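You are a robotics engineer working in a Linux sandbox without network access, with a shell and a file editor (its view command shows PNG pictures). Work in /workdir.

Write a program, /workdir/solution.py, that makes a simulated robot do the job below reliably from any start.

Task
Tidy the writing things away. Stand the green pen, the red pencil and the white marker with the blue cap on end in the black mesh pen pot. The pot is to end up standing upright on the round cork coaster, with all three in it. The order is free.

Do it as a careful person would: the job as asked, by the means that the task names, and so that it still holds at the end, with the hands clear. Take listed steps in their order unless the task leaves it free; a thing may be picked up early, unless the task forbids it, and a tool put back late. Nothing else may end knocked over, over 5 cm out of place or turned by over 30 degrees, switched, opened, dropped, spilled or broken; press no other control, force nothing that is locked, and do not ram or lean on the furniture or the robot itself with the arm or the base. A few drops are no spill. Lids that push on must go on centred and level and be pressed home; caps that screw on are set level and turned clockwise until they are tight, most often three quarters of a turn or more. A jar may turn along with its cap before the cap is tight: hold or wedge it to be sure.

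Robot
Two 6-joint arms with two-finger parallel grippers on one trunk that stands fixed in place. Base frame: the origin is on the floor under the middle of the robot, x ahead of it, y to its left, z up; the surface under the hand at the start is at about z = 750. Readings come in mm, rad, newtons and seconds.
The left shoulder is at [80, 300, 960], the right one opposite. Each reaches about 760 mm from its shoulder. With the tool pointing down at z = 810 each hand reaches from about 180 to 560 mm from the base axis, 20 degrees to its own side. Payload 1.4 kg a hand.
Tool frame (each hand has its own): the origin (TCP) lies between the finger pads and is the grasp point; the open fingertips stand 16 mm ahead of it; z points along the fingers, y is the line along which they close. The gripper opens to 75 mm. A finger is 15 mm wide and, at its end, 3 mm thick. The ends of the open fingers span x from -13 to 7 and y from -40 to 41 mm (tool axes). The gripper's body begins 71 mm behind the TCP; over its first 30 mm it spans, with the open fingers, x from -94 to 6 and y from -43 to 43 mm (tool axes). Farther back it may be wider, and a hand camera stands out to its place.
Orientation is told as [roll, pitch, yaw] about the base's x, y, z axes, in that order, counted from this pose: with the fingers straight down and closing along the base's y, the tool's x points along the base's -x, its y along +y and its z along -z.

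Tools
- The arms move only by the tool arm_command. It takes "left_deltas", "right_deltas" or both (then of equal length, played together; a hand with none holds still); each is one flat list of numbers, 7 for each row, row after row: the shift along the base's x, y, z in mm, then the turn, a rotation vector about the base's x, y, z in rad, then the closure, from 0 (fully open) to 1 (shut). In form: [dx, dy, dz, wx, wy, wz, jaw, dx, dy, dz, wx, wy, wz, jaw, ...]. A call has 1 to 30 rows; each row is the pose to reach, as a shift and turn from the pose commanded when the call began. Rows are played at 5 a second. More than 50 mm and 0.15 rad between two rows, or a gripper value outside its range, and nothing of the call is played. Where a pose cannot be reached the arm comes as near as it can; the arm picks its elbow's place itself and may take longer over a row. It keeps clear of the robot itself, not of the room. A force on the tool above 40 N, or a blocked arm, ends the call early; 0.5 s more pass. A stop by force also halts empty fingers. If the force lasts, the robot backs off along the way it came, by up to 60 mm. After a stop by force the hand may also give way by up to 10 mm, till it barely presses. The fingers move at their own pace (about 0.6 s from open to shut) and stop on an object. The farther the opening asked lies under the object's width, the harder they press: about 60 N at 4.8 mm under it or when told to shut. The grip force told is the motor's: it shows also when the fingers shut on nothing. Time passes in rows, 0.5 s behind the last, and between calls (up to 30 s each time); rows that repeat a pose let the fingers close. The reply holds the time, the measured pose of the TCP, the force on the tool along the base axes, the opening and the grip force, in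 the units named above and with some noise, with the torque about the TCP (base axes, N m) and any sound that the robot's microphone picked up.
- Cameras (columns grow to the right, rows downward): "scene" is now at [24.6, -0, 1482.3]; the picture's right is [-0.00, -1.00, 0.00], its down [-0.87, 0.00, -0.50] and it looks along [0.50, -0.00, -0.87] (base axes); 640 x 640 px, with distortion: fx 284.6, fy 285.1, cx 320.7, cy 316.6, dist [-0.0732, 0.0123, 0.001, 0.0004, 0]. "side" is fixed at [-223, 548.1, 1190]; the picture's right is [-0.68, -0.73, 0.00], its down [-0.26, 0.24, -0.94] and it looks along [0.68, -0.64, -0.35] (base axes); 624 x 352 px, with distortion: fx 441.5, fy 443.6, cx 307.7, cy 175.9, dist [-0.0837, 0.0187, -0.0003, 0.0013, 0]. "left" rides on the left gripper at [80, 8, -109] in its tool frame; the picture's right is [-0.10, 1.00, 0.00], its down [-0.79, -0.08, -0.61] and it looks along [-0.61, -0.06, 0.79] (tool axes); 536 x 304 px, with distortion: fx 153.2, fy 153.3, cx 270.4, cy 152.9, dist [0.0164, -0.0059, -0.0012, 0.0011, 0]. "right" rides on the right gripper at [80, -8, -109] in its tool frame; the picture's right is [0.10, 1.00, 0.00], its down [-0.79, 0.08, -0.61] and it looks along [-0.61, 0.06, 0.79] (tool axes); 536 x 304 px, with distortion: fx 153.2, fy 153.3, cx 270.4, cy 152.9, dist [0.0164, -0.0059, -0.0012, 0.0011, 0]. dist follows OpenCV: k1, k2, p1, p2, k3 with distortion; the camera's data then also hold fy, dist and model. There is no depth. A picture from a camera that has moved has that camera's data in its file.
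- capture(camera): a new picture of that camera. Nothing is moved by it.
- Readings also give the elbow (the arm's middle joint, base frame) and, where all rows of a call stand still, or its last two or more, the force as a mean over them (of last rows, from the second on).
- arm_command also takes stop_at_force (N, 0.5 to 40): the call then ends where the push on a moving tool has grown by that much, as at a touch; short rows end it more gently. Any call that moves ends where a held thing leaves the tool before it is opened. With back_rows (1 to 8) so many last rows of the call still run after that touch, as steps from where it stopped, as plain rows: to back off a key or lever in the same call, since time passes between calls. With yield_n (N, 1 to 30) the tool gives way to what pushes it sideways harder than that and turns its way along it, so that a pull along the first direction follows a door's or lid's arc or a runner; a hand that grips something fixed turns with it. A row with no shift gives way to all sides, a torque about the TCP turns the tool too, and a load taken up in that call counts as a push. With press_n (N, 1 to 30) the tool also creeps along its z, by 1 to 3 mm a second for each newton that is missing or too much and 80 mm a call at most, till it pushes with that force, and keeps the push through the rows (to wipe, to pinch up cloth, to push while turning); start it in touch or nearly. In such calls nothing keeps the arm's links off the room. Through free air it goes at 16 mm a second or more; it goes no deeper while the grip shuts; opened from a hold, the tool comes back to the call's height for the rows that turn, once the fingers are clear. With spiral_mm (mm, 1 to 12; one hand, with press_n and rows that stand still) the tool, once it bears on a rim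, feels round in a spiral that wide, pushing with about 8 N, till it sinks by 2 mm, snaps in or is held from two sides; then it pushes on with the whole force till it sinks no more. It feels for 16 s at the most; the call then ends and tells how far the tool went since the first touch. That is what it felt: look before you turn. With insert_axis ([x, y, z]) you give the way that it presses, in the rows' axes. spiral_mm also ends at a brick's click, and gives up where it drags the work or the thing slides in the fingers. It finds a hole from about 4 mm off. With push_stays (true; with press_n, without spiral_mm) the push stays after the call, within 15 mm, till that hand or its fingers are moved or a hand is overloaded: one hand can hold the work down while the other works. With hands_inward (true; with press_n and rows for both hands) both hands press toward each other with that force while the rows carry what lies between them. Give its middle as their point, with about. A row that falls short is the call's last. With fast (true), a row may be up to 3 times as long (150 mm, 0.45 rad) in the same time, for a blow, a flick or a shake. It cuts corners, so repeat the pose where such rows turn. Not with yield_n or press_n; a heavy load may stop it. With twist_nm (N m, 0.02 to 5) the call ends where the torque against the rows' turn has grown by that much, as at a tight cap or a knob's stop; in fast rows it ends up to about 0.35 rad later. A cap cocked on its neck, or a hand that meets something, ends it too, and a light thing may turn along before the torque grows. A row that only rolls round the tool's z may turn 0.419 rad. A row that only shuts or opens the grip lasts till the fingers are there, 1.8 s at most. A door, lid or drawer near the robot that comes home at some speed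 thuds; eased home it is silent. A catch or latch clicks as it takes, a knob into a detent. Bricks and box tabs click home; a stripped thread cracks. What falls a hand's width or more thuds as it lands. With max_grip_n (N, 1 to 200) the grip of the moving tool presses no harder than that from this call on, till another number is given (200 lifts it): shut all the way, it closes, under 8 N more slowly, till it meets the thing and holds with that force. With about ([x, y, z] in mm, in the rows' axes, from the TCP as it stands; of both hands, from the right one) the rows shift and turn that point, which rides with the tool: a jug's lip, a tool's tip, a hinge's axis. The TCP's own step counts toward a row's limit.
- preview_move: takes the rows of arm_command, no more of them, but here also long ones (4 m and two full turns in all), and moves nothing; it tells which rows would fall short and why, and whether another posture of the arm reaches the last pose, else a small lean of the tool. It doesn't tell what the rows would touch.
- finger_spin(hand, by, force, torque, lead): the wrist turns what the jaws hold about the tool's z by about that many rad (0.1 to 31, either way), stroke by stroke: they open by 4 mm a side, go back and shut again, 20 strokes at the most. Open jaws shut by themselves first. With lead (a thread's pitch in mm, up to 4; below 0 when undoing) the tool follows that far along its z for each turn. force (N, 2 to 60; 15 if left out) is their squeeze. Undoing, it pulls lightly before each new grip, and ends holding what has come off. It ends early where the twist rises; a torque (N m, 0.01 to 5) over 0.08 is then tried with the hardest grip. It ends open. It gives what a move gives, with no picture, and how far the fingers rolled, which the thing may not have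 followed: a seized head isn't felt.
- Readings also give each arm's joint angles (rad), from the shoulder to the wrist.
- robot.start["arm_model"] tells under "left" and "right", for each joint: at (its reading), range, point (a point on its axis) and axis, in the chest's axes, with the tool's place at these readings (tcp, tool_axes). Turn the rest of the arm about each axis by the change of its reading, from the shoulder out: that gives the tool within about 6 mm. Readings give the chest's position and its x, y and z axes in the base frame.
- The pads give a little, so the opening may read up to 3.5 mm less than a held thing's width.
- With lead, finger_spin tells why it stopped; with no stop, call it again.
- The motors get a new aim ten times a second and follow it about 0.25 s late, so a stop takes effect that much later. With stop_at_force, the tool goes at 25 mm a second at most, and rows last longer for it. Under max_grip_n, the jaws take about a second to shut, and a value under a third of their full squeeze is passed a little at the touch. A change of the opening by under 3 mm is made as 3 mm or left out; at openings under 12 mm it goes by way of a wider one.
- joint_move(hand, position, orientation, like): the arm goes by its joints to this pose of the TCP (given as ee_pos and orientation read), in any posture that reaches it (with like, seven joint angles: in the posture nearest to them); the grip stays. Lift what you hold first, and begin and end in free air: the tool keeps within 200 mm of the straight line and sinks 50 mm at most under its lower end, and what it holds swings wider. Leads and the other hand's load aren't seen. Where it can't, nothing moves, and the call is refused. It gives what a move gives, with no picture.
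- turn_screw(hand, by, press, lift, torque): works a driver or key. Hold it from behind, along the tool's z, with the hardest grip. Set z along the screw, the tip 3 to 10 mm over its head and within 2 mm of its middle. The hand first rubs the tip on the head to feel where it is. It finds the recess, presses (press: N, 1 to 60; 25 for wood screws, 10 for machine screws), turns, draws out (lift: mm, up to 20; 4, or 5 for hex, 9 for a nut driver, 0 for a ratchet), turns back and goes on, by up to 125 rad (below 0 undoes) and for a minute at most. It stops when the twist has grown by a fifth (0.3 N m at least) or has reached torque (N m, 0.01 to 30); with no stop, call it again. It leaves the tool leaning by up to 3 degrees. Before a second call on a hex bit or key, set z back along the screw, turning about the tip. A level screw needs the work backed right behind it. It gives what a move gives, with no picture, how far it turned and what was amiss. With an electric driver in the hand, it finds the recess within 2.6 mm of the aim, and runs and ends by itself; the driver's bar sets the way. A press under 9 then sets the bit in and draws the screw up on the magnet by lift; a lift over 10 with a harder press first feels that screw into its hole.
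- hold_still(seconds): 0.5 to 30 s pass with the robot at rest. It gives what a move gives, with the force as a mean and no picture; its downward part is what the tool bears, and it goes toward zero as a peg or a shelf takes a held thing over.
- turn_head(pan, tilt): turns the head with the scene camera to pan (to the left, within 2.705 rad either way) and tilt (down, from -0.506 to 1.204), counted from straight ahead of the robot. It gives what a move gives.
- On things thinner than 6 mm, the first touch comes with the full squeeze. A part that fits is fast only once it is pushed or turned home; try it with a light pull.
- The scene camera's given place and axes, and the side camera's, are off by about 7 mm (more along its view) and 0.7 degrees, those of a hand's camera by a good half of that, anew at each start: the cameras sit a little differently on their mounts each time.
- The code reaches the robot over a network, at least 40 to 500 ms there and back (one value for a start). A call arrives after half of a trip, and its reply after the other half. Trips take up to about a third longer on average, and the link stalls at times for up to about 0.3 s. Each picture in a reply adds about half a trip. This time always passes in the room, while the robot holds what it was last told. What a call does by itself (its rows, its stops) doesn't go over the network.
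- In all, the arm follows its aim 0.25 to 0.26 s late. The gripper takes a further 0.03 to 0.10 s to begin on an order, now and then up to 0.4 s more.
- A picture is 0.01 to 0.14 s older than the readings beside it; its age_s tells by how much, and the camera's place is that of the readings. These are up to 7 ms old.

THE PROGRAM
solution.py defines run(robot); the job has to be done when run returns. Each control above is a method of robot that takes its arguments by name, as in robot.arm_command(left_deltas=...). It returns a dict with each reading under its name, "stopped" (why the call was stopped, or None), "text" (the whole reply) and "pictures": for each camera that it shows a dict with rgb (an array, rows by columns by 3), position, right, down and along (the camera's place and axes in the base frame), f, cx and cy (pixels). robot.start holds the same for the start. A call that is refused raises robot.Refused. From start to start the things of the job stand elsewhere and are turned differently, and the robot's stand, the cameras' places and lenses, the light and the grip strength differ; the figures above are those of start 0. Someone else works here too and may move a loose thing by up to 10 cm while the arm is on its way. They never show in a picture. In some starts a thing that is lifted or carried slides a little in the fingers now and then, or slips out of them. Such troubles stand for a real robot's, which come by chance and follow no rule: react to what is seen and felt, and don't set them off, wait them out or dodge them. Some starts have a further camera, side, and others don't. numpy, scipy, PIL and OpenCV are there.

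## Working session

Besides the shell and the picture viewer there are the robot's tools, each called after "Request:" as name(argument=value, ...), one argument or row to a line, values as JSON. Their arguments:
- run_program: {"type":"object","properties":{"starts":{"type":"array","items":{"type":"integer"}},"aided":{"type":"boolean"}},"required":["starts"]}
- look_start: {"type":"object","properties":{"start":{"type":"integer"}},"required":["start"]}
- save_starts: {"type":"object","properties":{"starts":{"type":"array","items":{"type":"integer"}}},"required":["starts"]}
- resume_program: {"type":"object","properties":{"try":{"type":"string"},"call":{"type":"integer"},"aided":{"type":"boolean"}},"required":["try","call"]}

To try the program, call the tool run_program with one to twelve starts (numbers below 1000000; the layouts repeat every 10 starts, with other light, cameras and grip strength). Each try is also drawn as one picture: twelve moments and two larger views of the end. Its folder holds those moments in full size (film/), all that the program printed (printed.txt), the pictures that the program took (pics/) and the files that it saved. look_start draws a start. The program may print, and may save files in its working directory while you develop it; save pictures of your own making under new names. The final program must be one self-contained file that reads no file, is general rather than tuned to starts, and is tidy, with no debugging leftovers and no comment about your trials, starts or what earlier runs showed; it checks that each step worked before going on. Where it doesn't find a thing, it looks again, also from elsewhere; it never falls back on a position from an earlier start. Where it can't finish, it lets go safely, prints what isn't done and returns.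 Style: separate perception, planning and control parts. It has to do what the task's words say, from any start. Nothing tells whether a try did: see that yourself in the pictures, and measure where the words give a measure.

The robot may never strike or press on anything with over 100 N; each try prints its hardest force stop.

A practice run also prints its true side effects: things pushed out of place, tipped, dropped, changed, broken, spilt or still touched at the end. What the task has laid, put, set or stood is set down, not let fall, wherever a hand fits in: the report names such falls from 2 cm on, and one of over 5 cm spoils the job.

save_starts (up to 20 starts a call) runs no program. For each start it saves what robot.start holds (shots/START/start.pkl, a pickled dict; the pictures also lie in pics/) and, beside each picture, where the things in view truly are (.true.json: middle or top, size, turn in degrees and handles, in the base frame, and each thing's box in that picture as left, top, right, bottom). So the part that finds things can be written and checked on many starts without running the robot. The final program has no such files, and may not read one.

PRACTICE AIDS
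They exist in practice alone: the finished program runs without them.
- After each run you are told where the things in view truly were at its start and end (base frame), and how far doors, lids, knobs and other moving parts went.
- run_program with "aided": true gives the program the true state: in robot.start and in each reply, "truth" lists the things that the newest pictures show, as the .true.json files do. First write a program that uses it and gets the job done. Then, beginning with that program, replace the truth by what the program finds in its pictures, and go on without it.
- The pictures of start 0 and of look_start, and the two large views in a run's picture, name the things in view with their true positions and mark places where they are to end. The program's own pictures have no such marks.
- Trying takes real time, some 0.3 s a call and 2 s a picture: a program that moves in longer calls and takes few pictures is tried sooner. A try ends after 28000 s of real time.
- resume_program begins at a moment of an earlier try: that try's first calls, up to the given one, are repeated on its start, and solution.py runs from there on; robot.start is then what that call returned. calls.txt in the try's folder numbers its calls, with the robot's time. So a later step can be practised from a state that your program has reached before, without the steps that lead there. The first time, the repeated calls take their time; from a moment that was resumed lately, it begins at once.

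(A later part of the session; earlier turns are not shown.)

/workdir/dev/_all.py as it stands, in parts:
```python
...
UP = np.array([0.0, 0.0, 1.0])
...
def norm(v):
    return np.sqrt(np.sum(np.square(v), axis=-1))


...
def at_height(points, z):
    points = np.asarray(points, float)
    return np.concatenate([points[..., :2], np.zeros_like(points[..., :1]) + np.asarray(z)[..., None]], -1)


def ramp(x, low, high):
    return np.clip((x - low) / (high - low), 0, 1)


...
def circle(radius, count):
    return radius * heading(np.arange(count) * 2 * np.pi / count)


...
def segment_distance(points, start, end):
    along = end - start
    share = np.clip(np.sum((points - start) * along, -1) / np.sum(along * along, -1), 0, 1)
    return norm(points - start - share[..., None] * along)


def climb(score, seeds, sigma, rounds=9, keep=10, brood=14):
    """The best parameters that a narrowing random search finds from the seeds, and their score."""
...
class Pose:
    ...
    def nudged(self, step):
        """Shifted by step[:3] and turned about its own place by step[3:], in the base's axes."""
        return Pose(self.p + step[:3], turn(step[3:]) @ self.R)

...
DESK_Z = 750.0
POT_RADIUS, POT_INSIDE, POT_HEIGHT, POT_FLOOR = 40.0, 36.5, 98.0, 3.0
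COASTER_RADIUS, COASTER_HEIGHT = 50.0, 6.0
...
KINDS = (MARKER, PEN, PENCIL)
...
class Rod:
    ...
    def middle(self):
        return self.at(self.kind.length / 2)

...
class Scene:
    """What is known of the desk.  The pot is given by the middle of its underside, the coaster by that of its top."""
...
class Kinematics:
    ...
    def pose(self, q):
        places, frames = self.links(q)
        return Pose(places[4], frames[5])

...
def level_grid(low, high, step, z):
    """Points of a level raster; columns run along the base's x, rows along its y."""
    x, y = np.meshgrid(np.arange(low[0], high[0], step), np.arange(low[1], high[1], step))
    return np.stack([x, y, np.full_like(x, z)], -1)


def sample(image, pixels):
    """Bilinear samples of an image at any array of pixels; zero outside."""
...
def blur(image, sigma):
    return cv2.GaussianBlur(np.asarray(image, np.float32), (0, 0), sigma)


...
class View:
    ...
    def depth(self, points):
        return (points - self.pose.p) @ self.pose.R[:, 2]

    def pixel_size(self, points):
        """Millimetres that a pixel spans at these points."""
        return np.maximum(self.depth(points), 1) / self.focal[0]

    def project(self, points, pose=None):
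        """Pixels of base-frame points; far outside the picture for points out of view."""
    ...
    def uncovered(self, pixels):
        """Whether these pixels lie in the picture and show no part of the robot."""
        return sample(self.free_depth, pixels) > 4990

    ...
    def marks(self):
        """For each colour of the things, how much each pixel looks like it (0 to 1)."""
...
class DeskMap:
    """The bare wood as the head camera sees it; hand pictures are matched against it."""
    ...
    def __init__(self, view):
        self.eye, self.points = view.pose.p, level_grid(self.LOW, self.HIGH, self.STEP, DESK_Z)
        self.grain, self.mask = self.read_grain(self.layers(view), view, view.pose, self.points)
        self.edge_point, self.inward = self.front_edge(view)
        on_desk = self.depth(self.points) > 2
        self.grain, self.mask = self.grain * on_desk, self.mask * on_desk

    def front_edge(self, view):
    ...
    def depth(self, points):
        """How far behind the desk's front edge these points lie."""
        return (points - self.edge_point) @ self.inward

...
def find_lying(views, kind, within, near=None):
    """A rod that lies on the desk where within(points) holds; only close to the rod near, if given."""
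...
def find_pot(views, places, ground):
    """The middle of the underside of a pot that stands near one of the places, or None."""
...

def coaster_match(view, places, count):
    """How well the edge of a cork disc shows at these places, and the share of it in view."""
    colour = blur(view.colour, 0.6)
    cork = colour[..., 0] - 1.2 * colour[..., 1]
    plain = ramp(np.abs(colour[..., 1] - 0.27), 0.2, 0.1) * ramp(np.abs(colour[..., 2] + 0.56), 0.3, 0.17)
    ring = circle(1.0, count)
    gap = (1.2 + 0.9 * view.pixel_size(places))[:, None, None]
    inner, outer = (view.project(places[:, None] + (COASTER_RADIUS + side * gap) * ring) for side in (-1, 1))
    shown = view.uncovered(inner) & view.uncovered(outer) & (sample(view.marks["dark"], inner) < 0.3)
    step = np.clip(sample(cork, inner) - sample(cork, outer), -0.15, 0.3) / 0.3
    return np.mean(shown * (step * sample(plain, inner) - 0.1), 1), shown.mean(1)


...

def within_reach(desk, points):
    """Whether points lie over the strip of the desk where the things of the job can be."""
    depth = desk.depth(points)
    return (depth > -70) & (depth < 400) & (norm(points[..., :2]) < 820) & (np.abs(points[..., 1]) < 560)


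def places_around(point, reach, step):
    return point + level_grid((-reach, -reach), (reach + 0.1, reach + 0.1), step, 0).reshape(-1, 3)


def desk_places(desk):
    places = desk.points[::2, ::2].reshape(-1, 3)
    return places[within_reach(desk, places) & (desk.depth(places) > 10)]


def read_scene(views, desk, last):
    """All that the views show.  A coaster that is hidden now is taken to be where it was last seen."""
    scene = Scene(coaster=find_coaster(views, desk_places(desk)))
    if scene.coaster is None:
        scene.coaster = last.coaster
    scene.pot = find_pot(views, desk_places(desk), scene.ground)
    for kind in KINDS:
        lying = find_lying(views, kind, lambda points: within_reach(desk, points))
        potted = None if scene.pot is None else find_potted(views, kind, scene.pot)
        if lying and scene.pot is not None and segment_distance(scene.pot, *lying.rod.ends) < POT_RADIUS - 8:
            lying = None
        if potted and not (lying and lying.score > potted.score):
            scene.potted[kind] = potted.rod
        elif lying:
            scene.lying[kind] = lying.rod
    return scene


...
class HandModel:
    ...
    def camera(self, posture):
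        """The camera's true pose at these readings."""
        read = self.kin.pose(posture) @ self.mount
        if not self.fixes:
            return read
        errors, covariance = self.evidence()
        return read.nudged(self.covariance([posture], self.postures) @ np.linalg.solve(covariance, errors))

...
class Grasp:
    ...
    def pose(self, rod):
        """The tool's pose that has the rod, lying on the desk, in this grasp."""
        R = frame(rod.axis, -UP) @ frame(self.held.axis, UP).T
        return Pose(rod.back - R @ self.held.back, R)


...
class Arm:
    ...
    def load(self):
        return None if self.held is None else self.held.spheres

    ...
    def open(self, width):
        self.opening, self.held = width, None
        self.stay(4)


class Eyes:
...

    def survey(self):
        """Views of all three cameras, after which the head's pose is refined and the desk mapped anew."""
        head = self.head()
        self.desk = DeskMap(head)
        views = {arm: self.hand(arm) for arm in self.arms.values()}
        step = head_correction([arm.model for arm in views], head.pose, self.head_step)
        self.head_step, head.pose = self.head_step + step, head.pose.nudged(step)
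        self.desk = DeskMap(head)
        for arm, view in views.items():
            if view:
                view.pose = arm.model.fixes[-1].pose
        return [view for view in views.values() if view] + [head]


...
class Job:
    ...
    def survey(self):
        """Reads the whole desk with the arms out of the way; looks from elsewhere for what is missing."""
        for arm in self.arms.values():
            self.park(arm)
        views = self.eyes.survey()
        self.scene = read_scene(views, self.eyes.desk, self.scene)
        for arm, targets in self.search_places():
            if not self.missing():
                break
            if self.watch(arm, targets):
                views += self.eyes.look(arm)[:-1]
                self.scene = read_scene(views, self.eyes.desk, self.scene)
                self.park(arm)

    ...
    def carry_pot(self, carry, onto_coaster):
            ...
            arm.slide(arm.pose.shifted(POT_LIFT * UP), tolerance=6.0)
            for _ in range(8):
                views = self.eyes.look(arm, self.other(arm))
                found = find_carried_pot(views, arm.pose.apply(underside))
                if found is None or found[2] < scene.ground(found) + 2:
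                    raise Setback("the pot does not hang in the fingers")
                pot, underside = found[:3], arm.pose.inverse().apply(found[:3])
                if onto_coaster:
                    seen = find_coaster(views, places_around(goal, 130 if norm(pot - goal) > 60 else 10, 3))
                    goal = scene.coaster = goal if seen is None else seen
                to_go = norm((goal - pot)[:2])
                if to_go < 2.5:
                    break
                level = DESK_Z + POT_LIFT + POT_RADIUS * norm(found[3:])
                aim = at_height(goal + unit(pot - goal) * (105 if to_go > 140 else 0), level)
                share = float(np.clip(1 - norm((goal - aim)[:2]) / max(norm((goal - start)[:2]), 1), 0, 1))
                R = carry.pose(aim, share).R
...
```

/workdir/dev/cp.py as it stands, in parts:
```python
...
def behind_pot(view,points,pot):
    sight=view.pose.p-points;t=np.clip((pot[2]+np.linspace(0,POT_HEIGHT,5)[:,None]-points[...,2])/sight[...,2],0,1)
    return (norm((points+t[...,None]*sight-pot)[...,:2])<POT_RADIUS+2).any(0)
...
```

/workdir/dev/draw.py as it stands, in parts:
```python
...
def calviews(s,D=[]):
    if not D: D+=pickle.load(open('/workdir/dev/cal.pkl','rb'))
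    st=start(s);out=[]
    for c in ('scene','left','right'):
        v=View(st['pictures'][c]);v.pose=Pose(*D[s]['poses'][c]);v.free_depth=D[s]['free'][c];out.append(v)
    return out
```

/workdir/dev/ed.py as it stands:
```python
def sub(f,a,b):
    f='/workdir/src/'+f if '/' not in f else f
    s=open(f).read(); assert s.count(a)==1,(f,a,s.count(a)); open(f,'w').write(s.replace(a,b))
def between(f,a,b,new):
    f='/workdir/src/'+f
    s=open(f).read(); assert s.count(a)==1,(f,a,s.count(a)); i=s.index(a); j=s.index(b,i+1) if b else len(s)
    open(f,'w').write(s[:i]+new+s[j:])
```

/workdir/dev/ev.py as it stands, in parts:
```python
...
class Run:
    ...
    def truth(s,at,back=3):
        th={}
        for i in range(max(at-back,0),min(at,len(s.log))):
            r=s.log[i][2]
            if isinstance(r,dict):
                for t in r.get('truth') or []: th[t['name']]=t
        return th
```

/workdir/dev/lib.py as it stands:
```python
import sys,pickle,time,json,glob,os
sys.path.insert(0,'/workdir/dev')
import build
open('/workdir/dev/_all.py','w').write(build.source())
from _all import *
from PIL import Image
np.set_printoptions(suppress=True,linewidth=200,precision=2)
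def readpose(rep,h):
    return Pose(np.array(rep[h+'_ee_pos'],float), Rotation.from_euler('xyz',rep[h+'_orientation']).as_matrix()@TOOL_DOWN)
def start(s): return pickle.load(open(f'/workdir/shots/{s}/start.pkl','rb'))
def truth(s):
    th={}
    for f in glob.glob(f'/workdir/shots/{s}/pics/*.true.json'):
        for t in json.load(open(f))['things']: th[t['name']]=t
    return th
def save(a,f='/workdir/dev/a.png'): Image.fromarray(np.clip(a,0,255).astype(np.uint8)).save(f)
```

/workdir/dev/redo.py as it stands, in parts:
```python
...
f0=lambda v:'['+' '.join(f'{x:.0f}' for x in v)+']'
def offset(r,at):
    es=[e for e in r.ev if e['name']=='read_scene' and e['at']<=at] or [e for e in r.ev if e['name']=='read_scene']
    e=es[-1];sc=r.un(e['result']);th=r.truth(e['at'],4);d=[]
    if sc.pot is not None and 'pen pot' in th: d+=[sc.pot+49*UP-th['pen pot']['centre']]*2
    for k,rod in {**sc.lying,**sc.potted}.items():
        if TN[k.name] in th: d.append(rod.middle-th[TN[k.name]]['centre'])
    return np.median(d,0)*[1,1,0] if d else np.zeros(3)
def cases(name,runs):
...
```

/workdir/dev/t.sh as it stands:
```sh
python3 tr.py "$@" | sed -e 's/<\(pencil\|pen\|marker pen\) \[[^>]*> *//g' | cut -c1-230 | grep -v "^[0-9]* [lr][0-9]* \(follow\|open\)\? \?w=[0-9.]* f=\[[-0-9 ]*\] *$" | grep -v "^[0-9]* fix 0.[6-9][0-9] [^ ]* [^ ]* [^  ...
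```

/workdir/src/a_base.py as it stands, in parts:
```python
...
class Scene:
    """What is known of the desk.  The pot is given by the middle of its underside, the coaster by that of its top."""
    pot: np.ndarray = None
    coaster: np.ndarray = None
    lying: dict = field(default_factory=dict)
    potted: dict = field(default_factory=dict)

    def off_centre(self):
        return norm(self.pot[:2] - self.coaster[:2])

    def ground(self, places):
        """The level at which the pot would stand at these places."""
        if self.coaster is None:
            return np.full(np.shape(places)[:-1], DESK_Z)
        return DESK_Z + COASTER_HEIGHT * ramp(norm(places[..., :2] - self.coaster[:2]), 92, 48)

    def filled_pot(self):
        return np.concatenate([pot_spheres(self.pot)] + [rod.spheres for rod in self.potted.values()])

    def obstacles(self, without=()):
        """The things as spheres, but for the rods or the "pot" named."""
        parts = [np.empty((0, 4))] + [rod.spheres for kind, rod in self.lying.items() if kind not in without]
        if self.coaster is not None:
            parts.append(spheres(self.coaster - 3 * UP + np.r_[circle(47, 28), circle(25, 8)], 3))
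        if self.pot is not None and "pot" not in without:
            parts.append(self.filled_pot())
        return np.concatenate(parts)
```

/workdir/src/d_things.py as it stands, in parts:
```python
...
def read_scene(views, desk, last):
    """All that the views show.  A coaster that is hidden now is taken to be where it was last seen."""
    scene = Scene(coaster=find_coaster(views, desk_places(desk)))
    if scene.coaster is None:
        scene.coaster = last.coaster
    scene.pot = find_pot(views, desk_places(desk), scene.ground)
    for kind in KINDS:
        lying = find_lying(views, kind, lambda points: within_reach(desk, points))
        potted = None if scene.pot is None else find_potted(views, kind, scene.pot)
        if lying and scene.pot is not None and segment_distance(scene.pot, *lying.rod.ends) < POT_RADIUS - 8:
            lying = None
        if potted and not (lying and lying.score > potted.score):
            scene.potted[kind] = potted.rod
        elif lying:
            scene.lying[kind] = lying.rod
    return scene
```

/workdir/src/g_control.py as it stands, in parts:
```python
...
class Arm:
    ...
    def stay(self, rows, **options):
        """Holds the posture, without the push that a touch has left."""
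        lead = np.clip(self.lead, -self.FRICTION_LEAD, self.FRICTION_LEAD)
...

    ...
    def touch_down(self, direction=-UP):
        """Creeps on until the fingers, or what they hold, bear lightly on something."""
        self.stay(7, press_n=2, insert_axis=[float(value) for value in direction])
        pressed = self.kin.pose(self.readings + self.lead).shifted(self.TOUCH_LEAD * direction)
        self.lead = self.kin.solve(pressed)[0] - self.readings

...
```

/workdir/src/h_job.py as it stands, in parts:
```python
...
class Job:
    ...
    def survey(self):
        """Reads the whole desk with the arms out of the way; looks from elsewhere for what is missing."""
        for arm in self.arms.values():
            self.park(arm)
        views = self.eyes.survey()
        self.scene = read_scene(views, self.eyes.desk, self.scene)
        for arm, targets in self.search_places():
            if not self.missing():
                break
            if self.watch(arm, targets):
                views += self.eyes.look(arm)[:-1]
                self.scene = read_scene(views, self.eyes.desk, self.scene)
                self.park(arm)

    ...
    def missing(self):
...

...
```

```bash
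cd /workdir/dev; python3 - <<'E'
from ed import *
between('d_things.py','def coaster_match','def within_reach','''def behind_pot(view, points, pot):
    """Whether the pot stands between the camera and points on the desk."""
    sight = view.pose.p - points
    foot, mouth = (points + sight * np.maximum(level - points[..., 2:], 0) / sight[..., 2:]
                   for level in (pot[2], pot[2] + POT_HEIGHT))
    return segment_distance(pot[:2], foot[..., :2], mouth[..., :2]) < POT_RADIUS + 2


def coaster_match(view, places, count, pot):
    """How well the edge of a cork disc shows at these places, and the share of it in view."""
    light, red, blue = np.moveaxis(blur(view.colour, 0.6), -1, 0)
    cork = 1.2 * light - 8 * red
    plain = ramp(np.abs(red - 0.25), 0.22, 0.12) * ramp(np.abs(blue + 0.53), 0.36, 0.22)
    ring = circle(1.0, count)
    gap = (1.5 + 0.9 * view.pixel_size(places))[:, None, None]
    inner, outer = (view.project(places[:, None] + (COASTER_RADIUS + side * gap) * ring) for side in (-1, 1))
    shown = view.uncovered(inner) & view.uncovered(outer) & (sample(view.marks["dark"], inner) < 0.5)
    if pot is not None:
        shown &= ~behind_pot(view, places[:, None] + COASTER_RADIUS * ring, pot)
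    step = np.clip(sample(cork, inner) - sample(cork, outer), -0.6, 1.0)
    sharpness = ramp(view.pixel_size(places), 5.0, 1.5)
    return np.mean(shown * (step * sample(plain, inner) - 0.1), 1) * sharpness, shown.mean(1) * sharpness


def find_coaster(views, seeds, pot=None):
    """The middle of the coaster's top, near one of the seeds, or None.  The pot may hide a part of it."""
    def match(params, count=72):
        places = at_height(params, DESK_Z + COASTER_HEIGHT)
        return np.sum([coaster_match(view, places, count, pot) for view in views], 0)

    seeds = seeds[:, :2]
    if len(seeds) > 600:
        seeds = seeds[np.argsort(-match(seeds, 16)[0])[:600]]
    place, score = climb(lambda params: match(params)[0], seeds, np.full(2, 2.0), rounds=7)
    find_coaster.last = match(place[None])[:, 0]
    return at_height(place, DESK_Z + COASTER_HEIGHT) if score > 0.08 + 0.2 * match(place[None])[1, 0] else None


''')
sub('d_things.py','''    scene = Scene(coaster=find_coaster(views, desk_places(desk)))
    if scene.coaster is None:
        scene.coaster = last.coaster
    scene.pot = find_pot(views, desk_places(desk), scene.ground)
''','''    pot = find_pot(views, desk_places(desk), last.ground)
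    coaster = find_coaster(views, desk_places(desk), pot)
    scene = Scene(coaster=last.coaster if coaster is None else coaster)
    if pot is not None:
        scene.pot = find_pot(views, places_around(pot, 10, 2), scene.ground)
''')
sub('c_desk.py','''        on_desk = self.depth(self.points) > 2
        self.grain, self.mask = self.grain * on_desk, self.mask * on_desk
''','''        self.keep(self.depth(self.points) > 2)

    def keep(self, part):
        self.grain, self.mask = self.grain * part, self.mask * part
''')
sub('g_control.py','''    def survey(self):
        """Views of all three cameras, after which the head's pose is refined and the desk mapped anew."""
        head = self.head()
        self.desk = DeskMap(head)
''','''    def map_desk(self, head, coaster):
        """Maps the desk without the coaster, whose raised edge would mislead a match."""
        self.desk = DeskMap(head)
        for place in (coaster, find_coaster([head], desk_places(self.desk))):
            if place is not None:
                self.desk.keep(norm(self.desk.points - place) > COASTER_RADIUS + 16)

    def survey(self, coaster=None):
        """Views of all three cameras, after which the head's pose is refined and the desk mapped anew."""
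        head = self.head()
        self.map_desk(head, coaster)
''')
sub('g_control.py','''head.pose.nudged(step)
        self.desk = DeskMap(head)
''','''head.pose.nudged(step)
        self.map_desk(head, coaster)
''')
sub('h_job.py','views = self.eyes.survey()','views = self.eyes.survey(self.scene.coaster)')
sub('h_job.py','''seen = find_coaster(views, places_around(goal, 130 if norm(pot - goal) > 60 else 10, 3))''','''seen = find_coaster(views, places_around(goal, 130, 3), pot)''')
E
cat > cv.py <<'E'
from redo import *
import _all
for n,r,e,kind,c in cases('find_coaster',sys.argv[1:]):
    th=r.truth(e['at'],6);views=e['args'][0]
    pot=np.array(th['pen pot']['centre'])+offset(r,e['at'])-49*UP if 'pen pot' in th else None
    G=level_grid((230,-480),(740,480),4.,750).reshape(-1,3);G=G[norm(G-c)<200]
    res=find_coaster(views,G,pot);a=find_coaster.last
    neg=find_coaster(views,G[norm(G-c)>75],pot);b=find_coaster.last
    on=pot is not None and norm((pot-c)[:2])<60
    if on or res is None or norm((res-c)[:2])>4 or (neg is not None and norm(neg-res)>20): print(n,e['at'],''.join(v.camera[0] for v in views),'ON' if on else '',res is not None and f0(res-c),a,'| neg',neg is not None and f0(neg-c),b)
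E
python3 -c "import lib"; python3 cv.py 5 6_0 6_1 > o1.txt & (sleep 2; python3 cv.py 6_2 6_3 > o2.txt); wait; cat o1.txt o2.txt
```

```text
5 246 rls  False [0.17 0.52] | neg False [0.17 0.52]
5 254 rls ON [2 5 3] [0.6  1.18] | neg False [0.13 0.72]
5 259 rls ON [2 3 3] [0.78 1.34] | neg False [0.13 0.72]
5 270 lrs ON [-1 2 3] [0.65 1.05] | neg False [0.26 2.17]
6_0 10 lrs  [5 3 3] [1.08 1.47] | neg False [0.45 2.  ]
6_0 24 lrs  [4 3 3] [1.04 1.47] | neg False [0.44 2.  ]
6_0 145 lrs ON [3 2 3] [0.47 1.14] | neg False [0.08 1.17]
6_0 151 lrs ON [3 2 3] [0.53 1.11] | neg False [0.08 1.3 ]
6_0 157 lrs ON [3 2 3] [0.52 1.12] | neg False [0.08 1.31]
6_0 169 lrs ON [-0 -1 3] [0.59 0.93] | neg False [0.33 1.96]
6_1 42 lrs  [-3 2 3] [1.35 1.77] | neg False [0.38 2.24]
6_1 58 lrs  [-3 3 3] [1.33 1.77] | neg False [0.4  2.25]
6_1 74 lrs  [-4 3 3] [1.34 1.78] | neg False [0.4  2.25]
6_1 242 lrs ON [-2 3 3] [0.59 1.25] | neg False [0.12 0.99]
6_1 246 lrs ON [-2 2 3] [0.65 1.2 ] | neg False [0.12 0.98]
6_1 257 lrs ON [-0 -1 3] [0.67 1.02] | neg False [0.25 2.24]
6_2 10 lrs  [-3 1 3] [0.66 1.  ] | neg [-171 -69 3] [0.49 1.7 ]
6_2 38 lrs  [-2 1 3] [0.64 0.97] | neg [-171 -68 3] [0.48 1.67]
6_2 65 lrs  [-2 1 3] [0.65 0.97] | neg [-171 -68 3] [0.49 1.67]
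6_2 123 rls  [-1 9 3] [0.64 0.76] | neg False [0.12 0.64]
6_2 131 rls ON [-1 5 3] [0.59 1.36] | neg False [0.12 0.61]
6_2 136 rls ON [-1 5 3] [0.61 1.37] | neg False [0.12 0.61]
6_2 146 lrs ON False [0.26 1.67] | neg False [0.26 1.67]
6_2 149 lrsl ON [-2 2 3] [0.57 1.32] | neg False [0.19 2.5 ]
6_2 153 lrslr ON [-1 1 3] [0.8  1.74] | neg False [0.19 2.85]
6_2 157 lrslrl ON [-0 2 3] [0.86 1.91] | neg False [0.19 1.61]
6_2 161 lrslrlr ON [-1 1 3] [1.25 2.56] | neg False [0.15 2.24]
6_2 179 rls ON [-0 3 3] [0.7  1.44] | neg False [0.09 0.72]
6_2 185 rls ON [-1 3 3] [0.66 1.42] | neg False [0.08 1.26]
6_2 189 rls ON [-0 3 3] [0.66 1.44] | neg False [0.09 0.64]
6_2 200 lrs ON False [0.26 1.67] | neg False [0.26 1.67]
6_2 203 lrsl ON [-1 4 3] [0.53 1.22] | neg False [0.18 2.5 ]
6_2 207 lrslr ON [-1 3 3] [0.84 1.65] | neg False [0.18 2.81]
6_2 211 lrslrl ON [-1 3 3] [0.86 1.81] | neg False [0.21 1.6 ]
6_2 215 lrslrlr ON [-1 3 3] [1.26 2.41] | neg False [0.14 2.4 ]
6_2 234 rls ON [0 4 3] [0.37 1.17] | neg False [0.11 2.23]
6_2 239 rls ON [0 1 3] [0.63 1.29] | neg False [0.08 1.03]
6_2 243 rls ON [0 2 3] [0.67 1.32] | neg False [0.08 0.77]
6_2 254 lrs ON [1 2 3] [0.42 0.71] | neg False [0.26 1.67]
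6_2 257 lrsl ON [1 2 3] [0.84 1.34] | neg False [0.19 2.49]
6_2 261 lrslr ON [1 2 3] [1.16 1.86] | neg False [0.18 2.82]
6_2 265 lrslrl ON [1 2 3] [1.22 2.07] | neg False [0.17 1.56]
6_2 269 lrslrlr ON [1 1 3] [1.66 2.67] | neg False [0.12 2.39]
6_3 12 lrs  [-4 -1 3] [0.93 1.27] | neg False [0.09 0.96]
6_3 41 lrs  [-5 -1 3] [0.95 1.3 ] | neg False [0.09 0.91]
6_3 56 lrs  [-5 -1 3] [0.95 1.31] | neg False [0.08 1.11]
6_3 86 lrs  [-5 -1 3] [0.94 1.3 ] | neg False [0.1  1.12]
6_3 116 lrs  [-6 -1 3] [0.95 1.29] | neg False [0.09 1.16]
6_3 133 lrs  [-6 1 3] [0.37 0.78] | neg False [0.08 0.58]
6_3 137 lrs ON [-3 -2 3] [1.   1.51] | neg False [0.08 0.76]
6_3 143 lrs ON [-4 -1 3] [0.97 1.52] | neg False [0.1  0.79]
6_3 154 lrs ON [-1 -1 3] [0.61 1.06] | neg False [0.08 1.92]
```

```bash
cd /workdir/dev; python3 - <<'E'
from ed import *
sub('d_things.py','''    return np.mean(shown * (step * sample(plain, inner) - 0.1), 1) * sharpness''','''    step *= sample(plain, inner) * ramp(sample(red, outer), 0.55, 0.45)
    return np.mean(shown * (step - 0.25), 1) * sharpness''')
sub('d_things.py','''    find_coaster.last = match(place[None])[:, 0]
    return at_height(place, DESK_Z + COASTER_HEIGHT) if score > 0.08 + 0.2 * match(place[None])[1, 0] else None''','''    find_coaster.last = match(place[None])[:, 0]
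    return at_height(place, DESK_Z + COASTER_HEIGHT) if score > 0.06 + 0.1 * match(place[None])[1, 0] else None''')
sub('d_things.py','''    """All that the views show.  A coaster that is hidden now is taken to be where it was last seen."""
    pot = find_pot(views, desk_places(desk), last.ground)
    coaster = find_coaster(views, desk_places(desk), pot)
    scene = Scene(coaster=last.coaster if coaster is None else coaster)
    if pot is not None:
        scene.pot''','''    """All that the views show.  A coaster that does not show is presumed under the pot, if it was last seen there."""
    pot = find_pot(views, desk_places(desk), last.ground)
    scene = Scene(coaster=find_coaster(views, desk_places(desk), pot))
    if pot is not None:
        if scene.coaster is None and last.coaster is not None and norm(pot - last.coaster) < COASTER_RADIUS:
            scene.coaster, scene.coaster_presumed = last.coaster, True
        scene.pot''')
sub('a_base.py','''    potted: dict = field(default_factory=dict)
''','''    potted: dict = field(default_factory=dict)
    coaster_presumed: bool = False
''')
sub('h_job.py','''            if not self.missing():
                break''','''            if not self.missing() and not self.scene.coaster_presumed:
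                break''')
sub('g_control.py','self.stay(7, press_n=2','self.stay(11, press_n=2')
E
python3 -c "import lib"; python3 cv.py 5 6_0 6_1 > o1.txt & (sleep 2; python3 cv.py 6_2 6_3 > o2.txt); wait; cat o1.txt o2.txt | awk '{print}' | grep -v "^6_2 2[0-9][0-9] lrsl\|^6_3" | head -50; python3 t17.py | tail -22; cd ..; python3 dev/build.py dev/rec.py
```

```text
5 246 rls  False [0.09 0.52] | neg False [0.09 0.52]
5 254 rls ON [2 5 3] [0.42 1.16] | neg False [0.03 0.72]
5 259 rls ON [2 3 3] [0.58 1.34] | neg False [0.03 0.72]
5 270 lrs ON [-1 2 3] [0.5  1.05] | neg False [-0.03  0.83]
6_0 10 lrs  [5 3 3] [0.85 1.47] | neg False [0.02 1.99]
6_0 24 lrs  [4 3 3] [0.82 1.47] | neg False [0.02 2.  ]
6_0 145 lrs ON [3 2 3] [0.3  1.14] | neg False [0.01 0.38]
6_0 151 lrs ON [3 3 3] [0.37 1.11] | neg False [-0.01  0.34]
6_0 157 lrs ON [3 2 3] [0.35 1.13] | neg False [0.01 0.39]
6_0 169 lrs ON [-0 -1 3] [0.45 0.93] | neg False [0.03 1.96]
6_1 42 lrs  [-3 2 3] [1.08 1.77] | neg False [-0.07  0.75]
6_1 58 lrs  [-3 3 3] [1.07 1.77] | neg False [-0.05  2.25]
6_1 74 lrs  [-4 3 3] [1.07 1.78] | neg False [-0.04  2.25]
6_1 242 lrs ON [-2 3 3] [0.4  1.25] | neg False [-0.    0.37]
6_1 246 lrs ON [-2 3 3] [0.47 1.2 ] | neg False [-0.02  0.38]
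6_1 257 lrs ON [-0 -1 3] [0.52 1.02] | neg False [-0.08  0.74]
6_2 123 rls  [-1 9 3] [0.52 0.76] | neg False [0.04 0.35]
6_2 131 rls ON [-1 5 3] [0.38 1.36] | neg False [0.   0.61]
6_2 136 rls ON [-1 5 3] [0.41 1.37] | neg False [0.02 0.61]
6_2 146 lrs ON [3 1 3] [0.11 0.4 ] | neg False [0.03 0.47]
6_2 149 lrsl ON [-0 2 3] [0.37 1.25] | neg False [-0.03  1.1 ]
6_2 153 lrslr ON [-0 2 3] [0.54 1.68] | neg False [-0.03  1.09]
6_2 157 lrslrl ON [-0 2 3] [0.57 1.89] | neg False [-0.04  1.46]
6_2 161 lrslrlr ON [-1 1 3] [0.86 2.54] | neg False [-0.13  1.14]
6_2 179 rls ON [-0 3 3] [0.49 1.44] | neg False [0.03 0.21]
6_2 185 rls ON [-1 3 3] [0.45 1.42] | neg False [0.02 0.2 ]
6_2 189 rls ON [-0 3 3] [0.44 1.44] | neg False [0.03 0.21]
6_2 200 lrs ON [-0 1 3] [0.15 0.52] | neg False [0.01 0.47]
6_2 234 rls ON [0 4 3] [0.19 1.17] | neg False [0.01 0.46]
6_2 239 rls ON [0 2 3] [0.43 1.29] | neg False [-0.01  0.06]
6_2 243 rls ON [0 2 3] [0.47 1.31] | neg False [-0.01  0.08]
6_2 254 lrs ON [1 2 3] [0.31 0.71] | neg False [-0.    0.45]
0 [1.5 1.8 1.3 0.9 1.9] 1.011 1.11
1 [0.6 0.9 0.8 1.1 0.1] 1.000 0.96
2 [0.5 0.2 1.  0.7 0.5] 1.003 1.01
3 [1.5 1.3 0.7 1.  0.2] 1.002 0.90
4 [1.3 2.7 1.4 1.3 1.4] 1.003 1.04
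5 [0.8 0.2 0.8 1.4 0.6] 0.994 0.98
6 [0.3 1.1 0.3 0.8 1.4] 1.003 1.05
7 [2.4 0.2 2.2 2.1 1.7] 1.002 0.73
8 [1.2 1.4 0.7 0.6 0.3] 1.005 0.90
9 [1.1 0.3 1.3 1.2 0.2] 1.011 1.08
10 [1.3 1.2 1.4 0.8 1.4] 1.006 0.99
11 [1.  1.3 1.2 1.4 0.2] 0.995 1.01
12 [0.5 0.9 1.1 1.2 0.8] 1.011 1.18
13 [1.5 1.3 0.4 1.3 0. ] 1.004 0.91
14 [1.  4.2 1.  1.1 2.8] 1.009 0.91
15 [0.8 0.2 1.  1.7 0.7] 0.993 0.99
16 [1.9 1.7 0.8 1.1 2. ] 0.994 0.95
17 [0.4 1.2 1.7 2.1 1.2] 1.000 0.80
18 [1.8 1.4 1.1 0.8 0.8] 0.995 0.80
19 [0.7 0.4 1.4 1.  0.3] 1.015 1.06
[-0.6  -0.08  0.08] [0.63 0.75 1.03]
```

```bash
cd /workdir/dev; cat > t20.py <<'E'
from draw import *
import _all,inspect
NAMES={'marker':'marker pen','pen':'pen','pencil':'pencil'}
if not os.path.exists('t20.pkl'):
  D=[]
  for s in range(20):
    vs=calviews(s);th=truth(s);dm=DeskMap(vs[0]);within=lambda P:within_reach(dm,P)
    pot=find_pot(vs,desk_places(dm),lambda p:np.full(len(p),750.));R={k.name:find_lying(vs,k,within).rod for k in KINDS}
    A=np.array([pot[:2]]+[r.middle[:2] for r in R.values()])@[1,1j];B=np.array([th[n]['centre'][:2] for n in ['pen pot']+[NAMES[k] for k in R]])@[1,1j]
    z=np.linalg.lstsq(np.c_[B,np.ones(4)],A,rcond=None)[0];c=z[0]*(np.array(th['coaster']['centre'][:2])@[1,1j])+z[1];D.append((np.array([c.real,c.imag,756]),pot))
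  pickle.dump(D,open('t20.pkl','wb'))
D=pickle.load(open('t20.pkl','rb'));V=[calviews(s) for s in range(20)]
src=inspect.getsource(coaster_match)
for subs in ([],[('-0.6, 1.0','-0.6, 1.6')],[('-0.6, 1.0','-0.6, 1.6'),('1.2 * light','2.0 * light')],[('-0.6, 1.0','-0.6, 1.6'),('1.2 * light','2.0 * light'),('1.5 + 0.9','1.0 + 0.8')],[('-0.6, 1.0','-0.6, 1.3'),('1.2 * light','2.0 * light'),('1.5 + 0.9','0.8 + 0.6')]):
    t=src
    for a,b in subs: t=t.replace(a,b)
    exec(t,_all.__dict__)
    e=np.array([find_coaster(vs,places_around(c,20,3),pot)-c for vs,(c,pot) in zip(V,D)])
    print(subs,e.mean(0),e.std(0),norm(e).max())
E
python3 t20.py
```

```text
[] [-0.62  0.76  0.  ] [0.87 1.85 0.  ] 5.544230503571702
[('-0.6, 1.0', '-0.6, 1.6')] [-0.51  1.08  0.  ] [0.84 2.09 0.  ] 6.91293877423473
[('-0.6, 1.0', '-0.6, 1.6'), ('1.2 * light', '2.0 * light')] [-0.52  0.98  0.  ] [0.84 1.81 0.  ] 5.9350662553905424
[('-0.6, 1.0', '-0.6, 1.6'), ('1.2 * light', '2.0 * light'), ('1.5 + 0.9', '1.0 + 0.8')] [-0.58  0.61  0.  ] [0.7  1.88 0.  ] 6.800945242805406
[('-0.6, 1.0', '-0.6, 1.3'), ('1.2 * light', '2.0 * light'), ('1.5 + 0.9', '0.8 + 0.6')] [-0.62  0.45  0.  ] [0.68 1.87 0.  ] 6.811932892743099
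```

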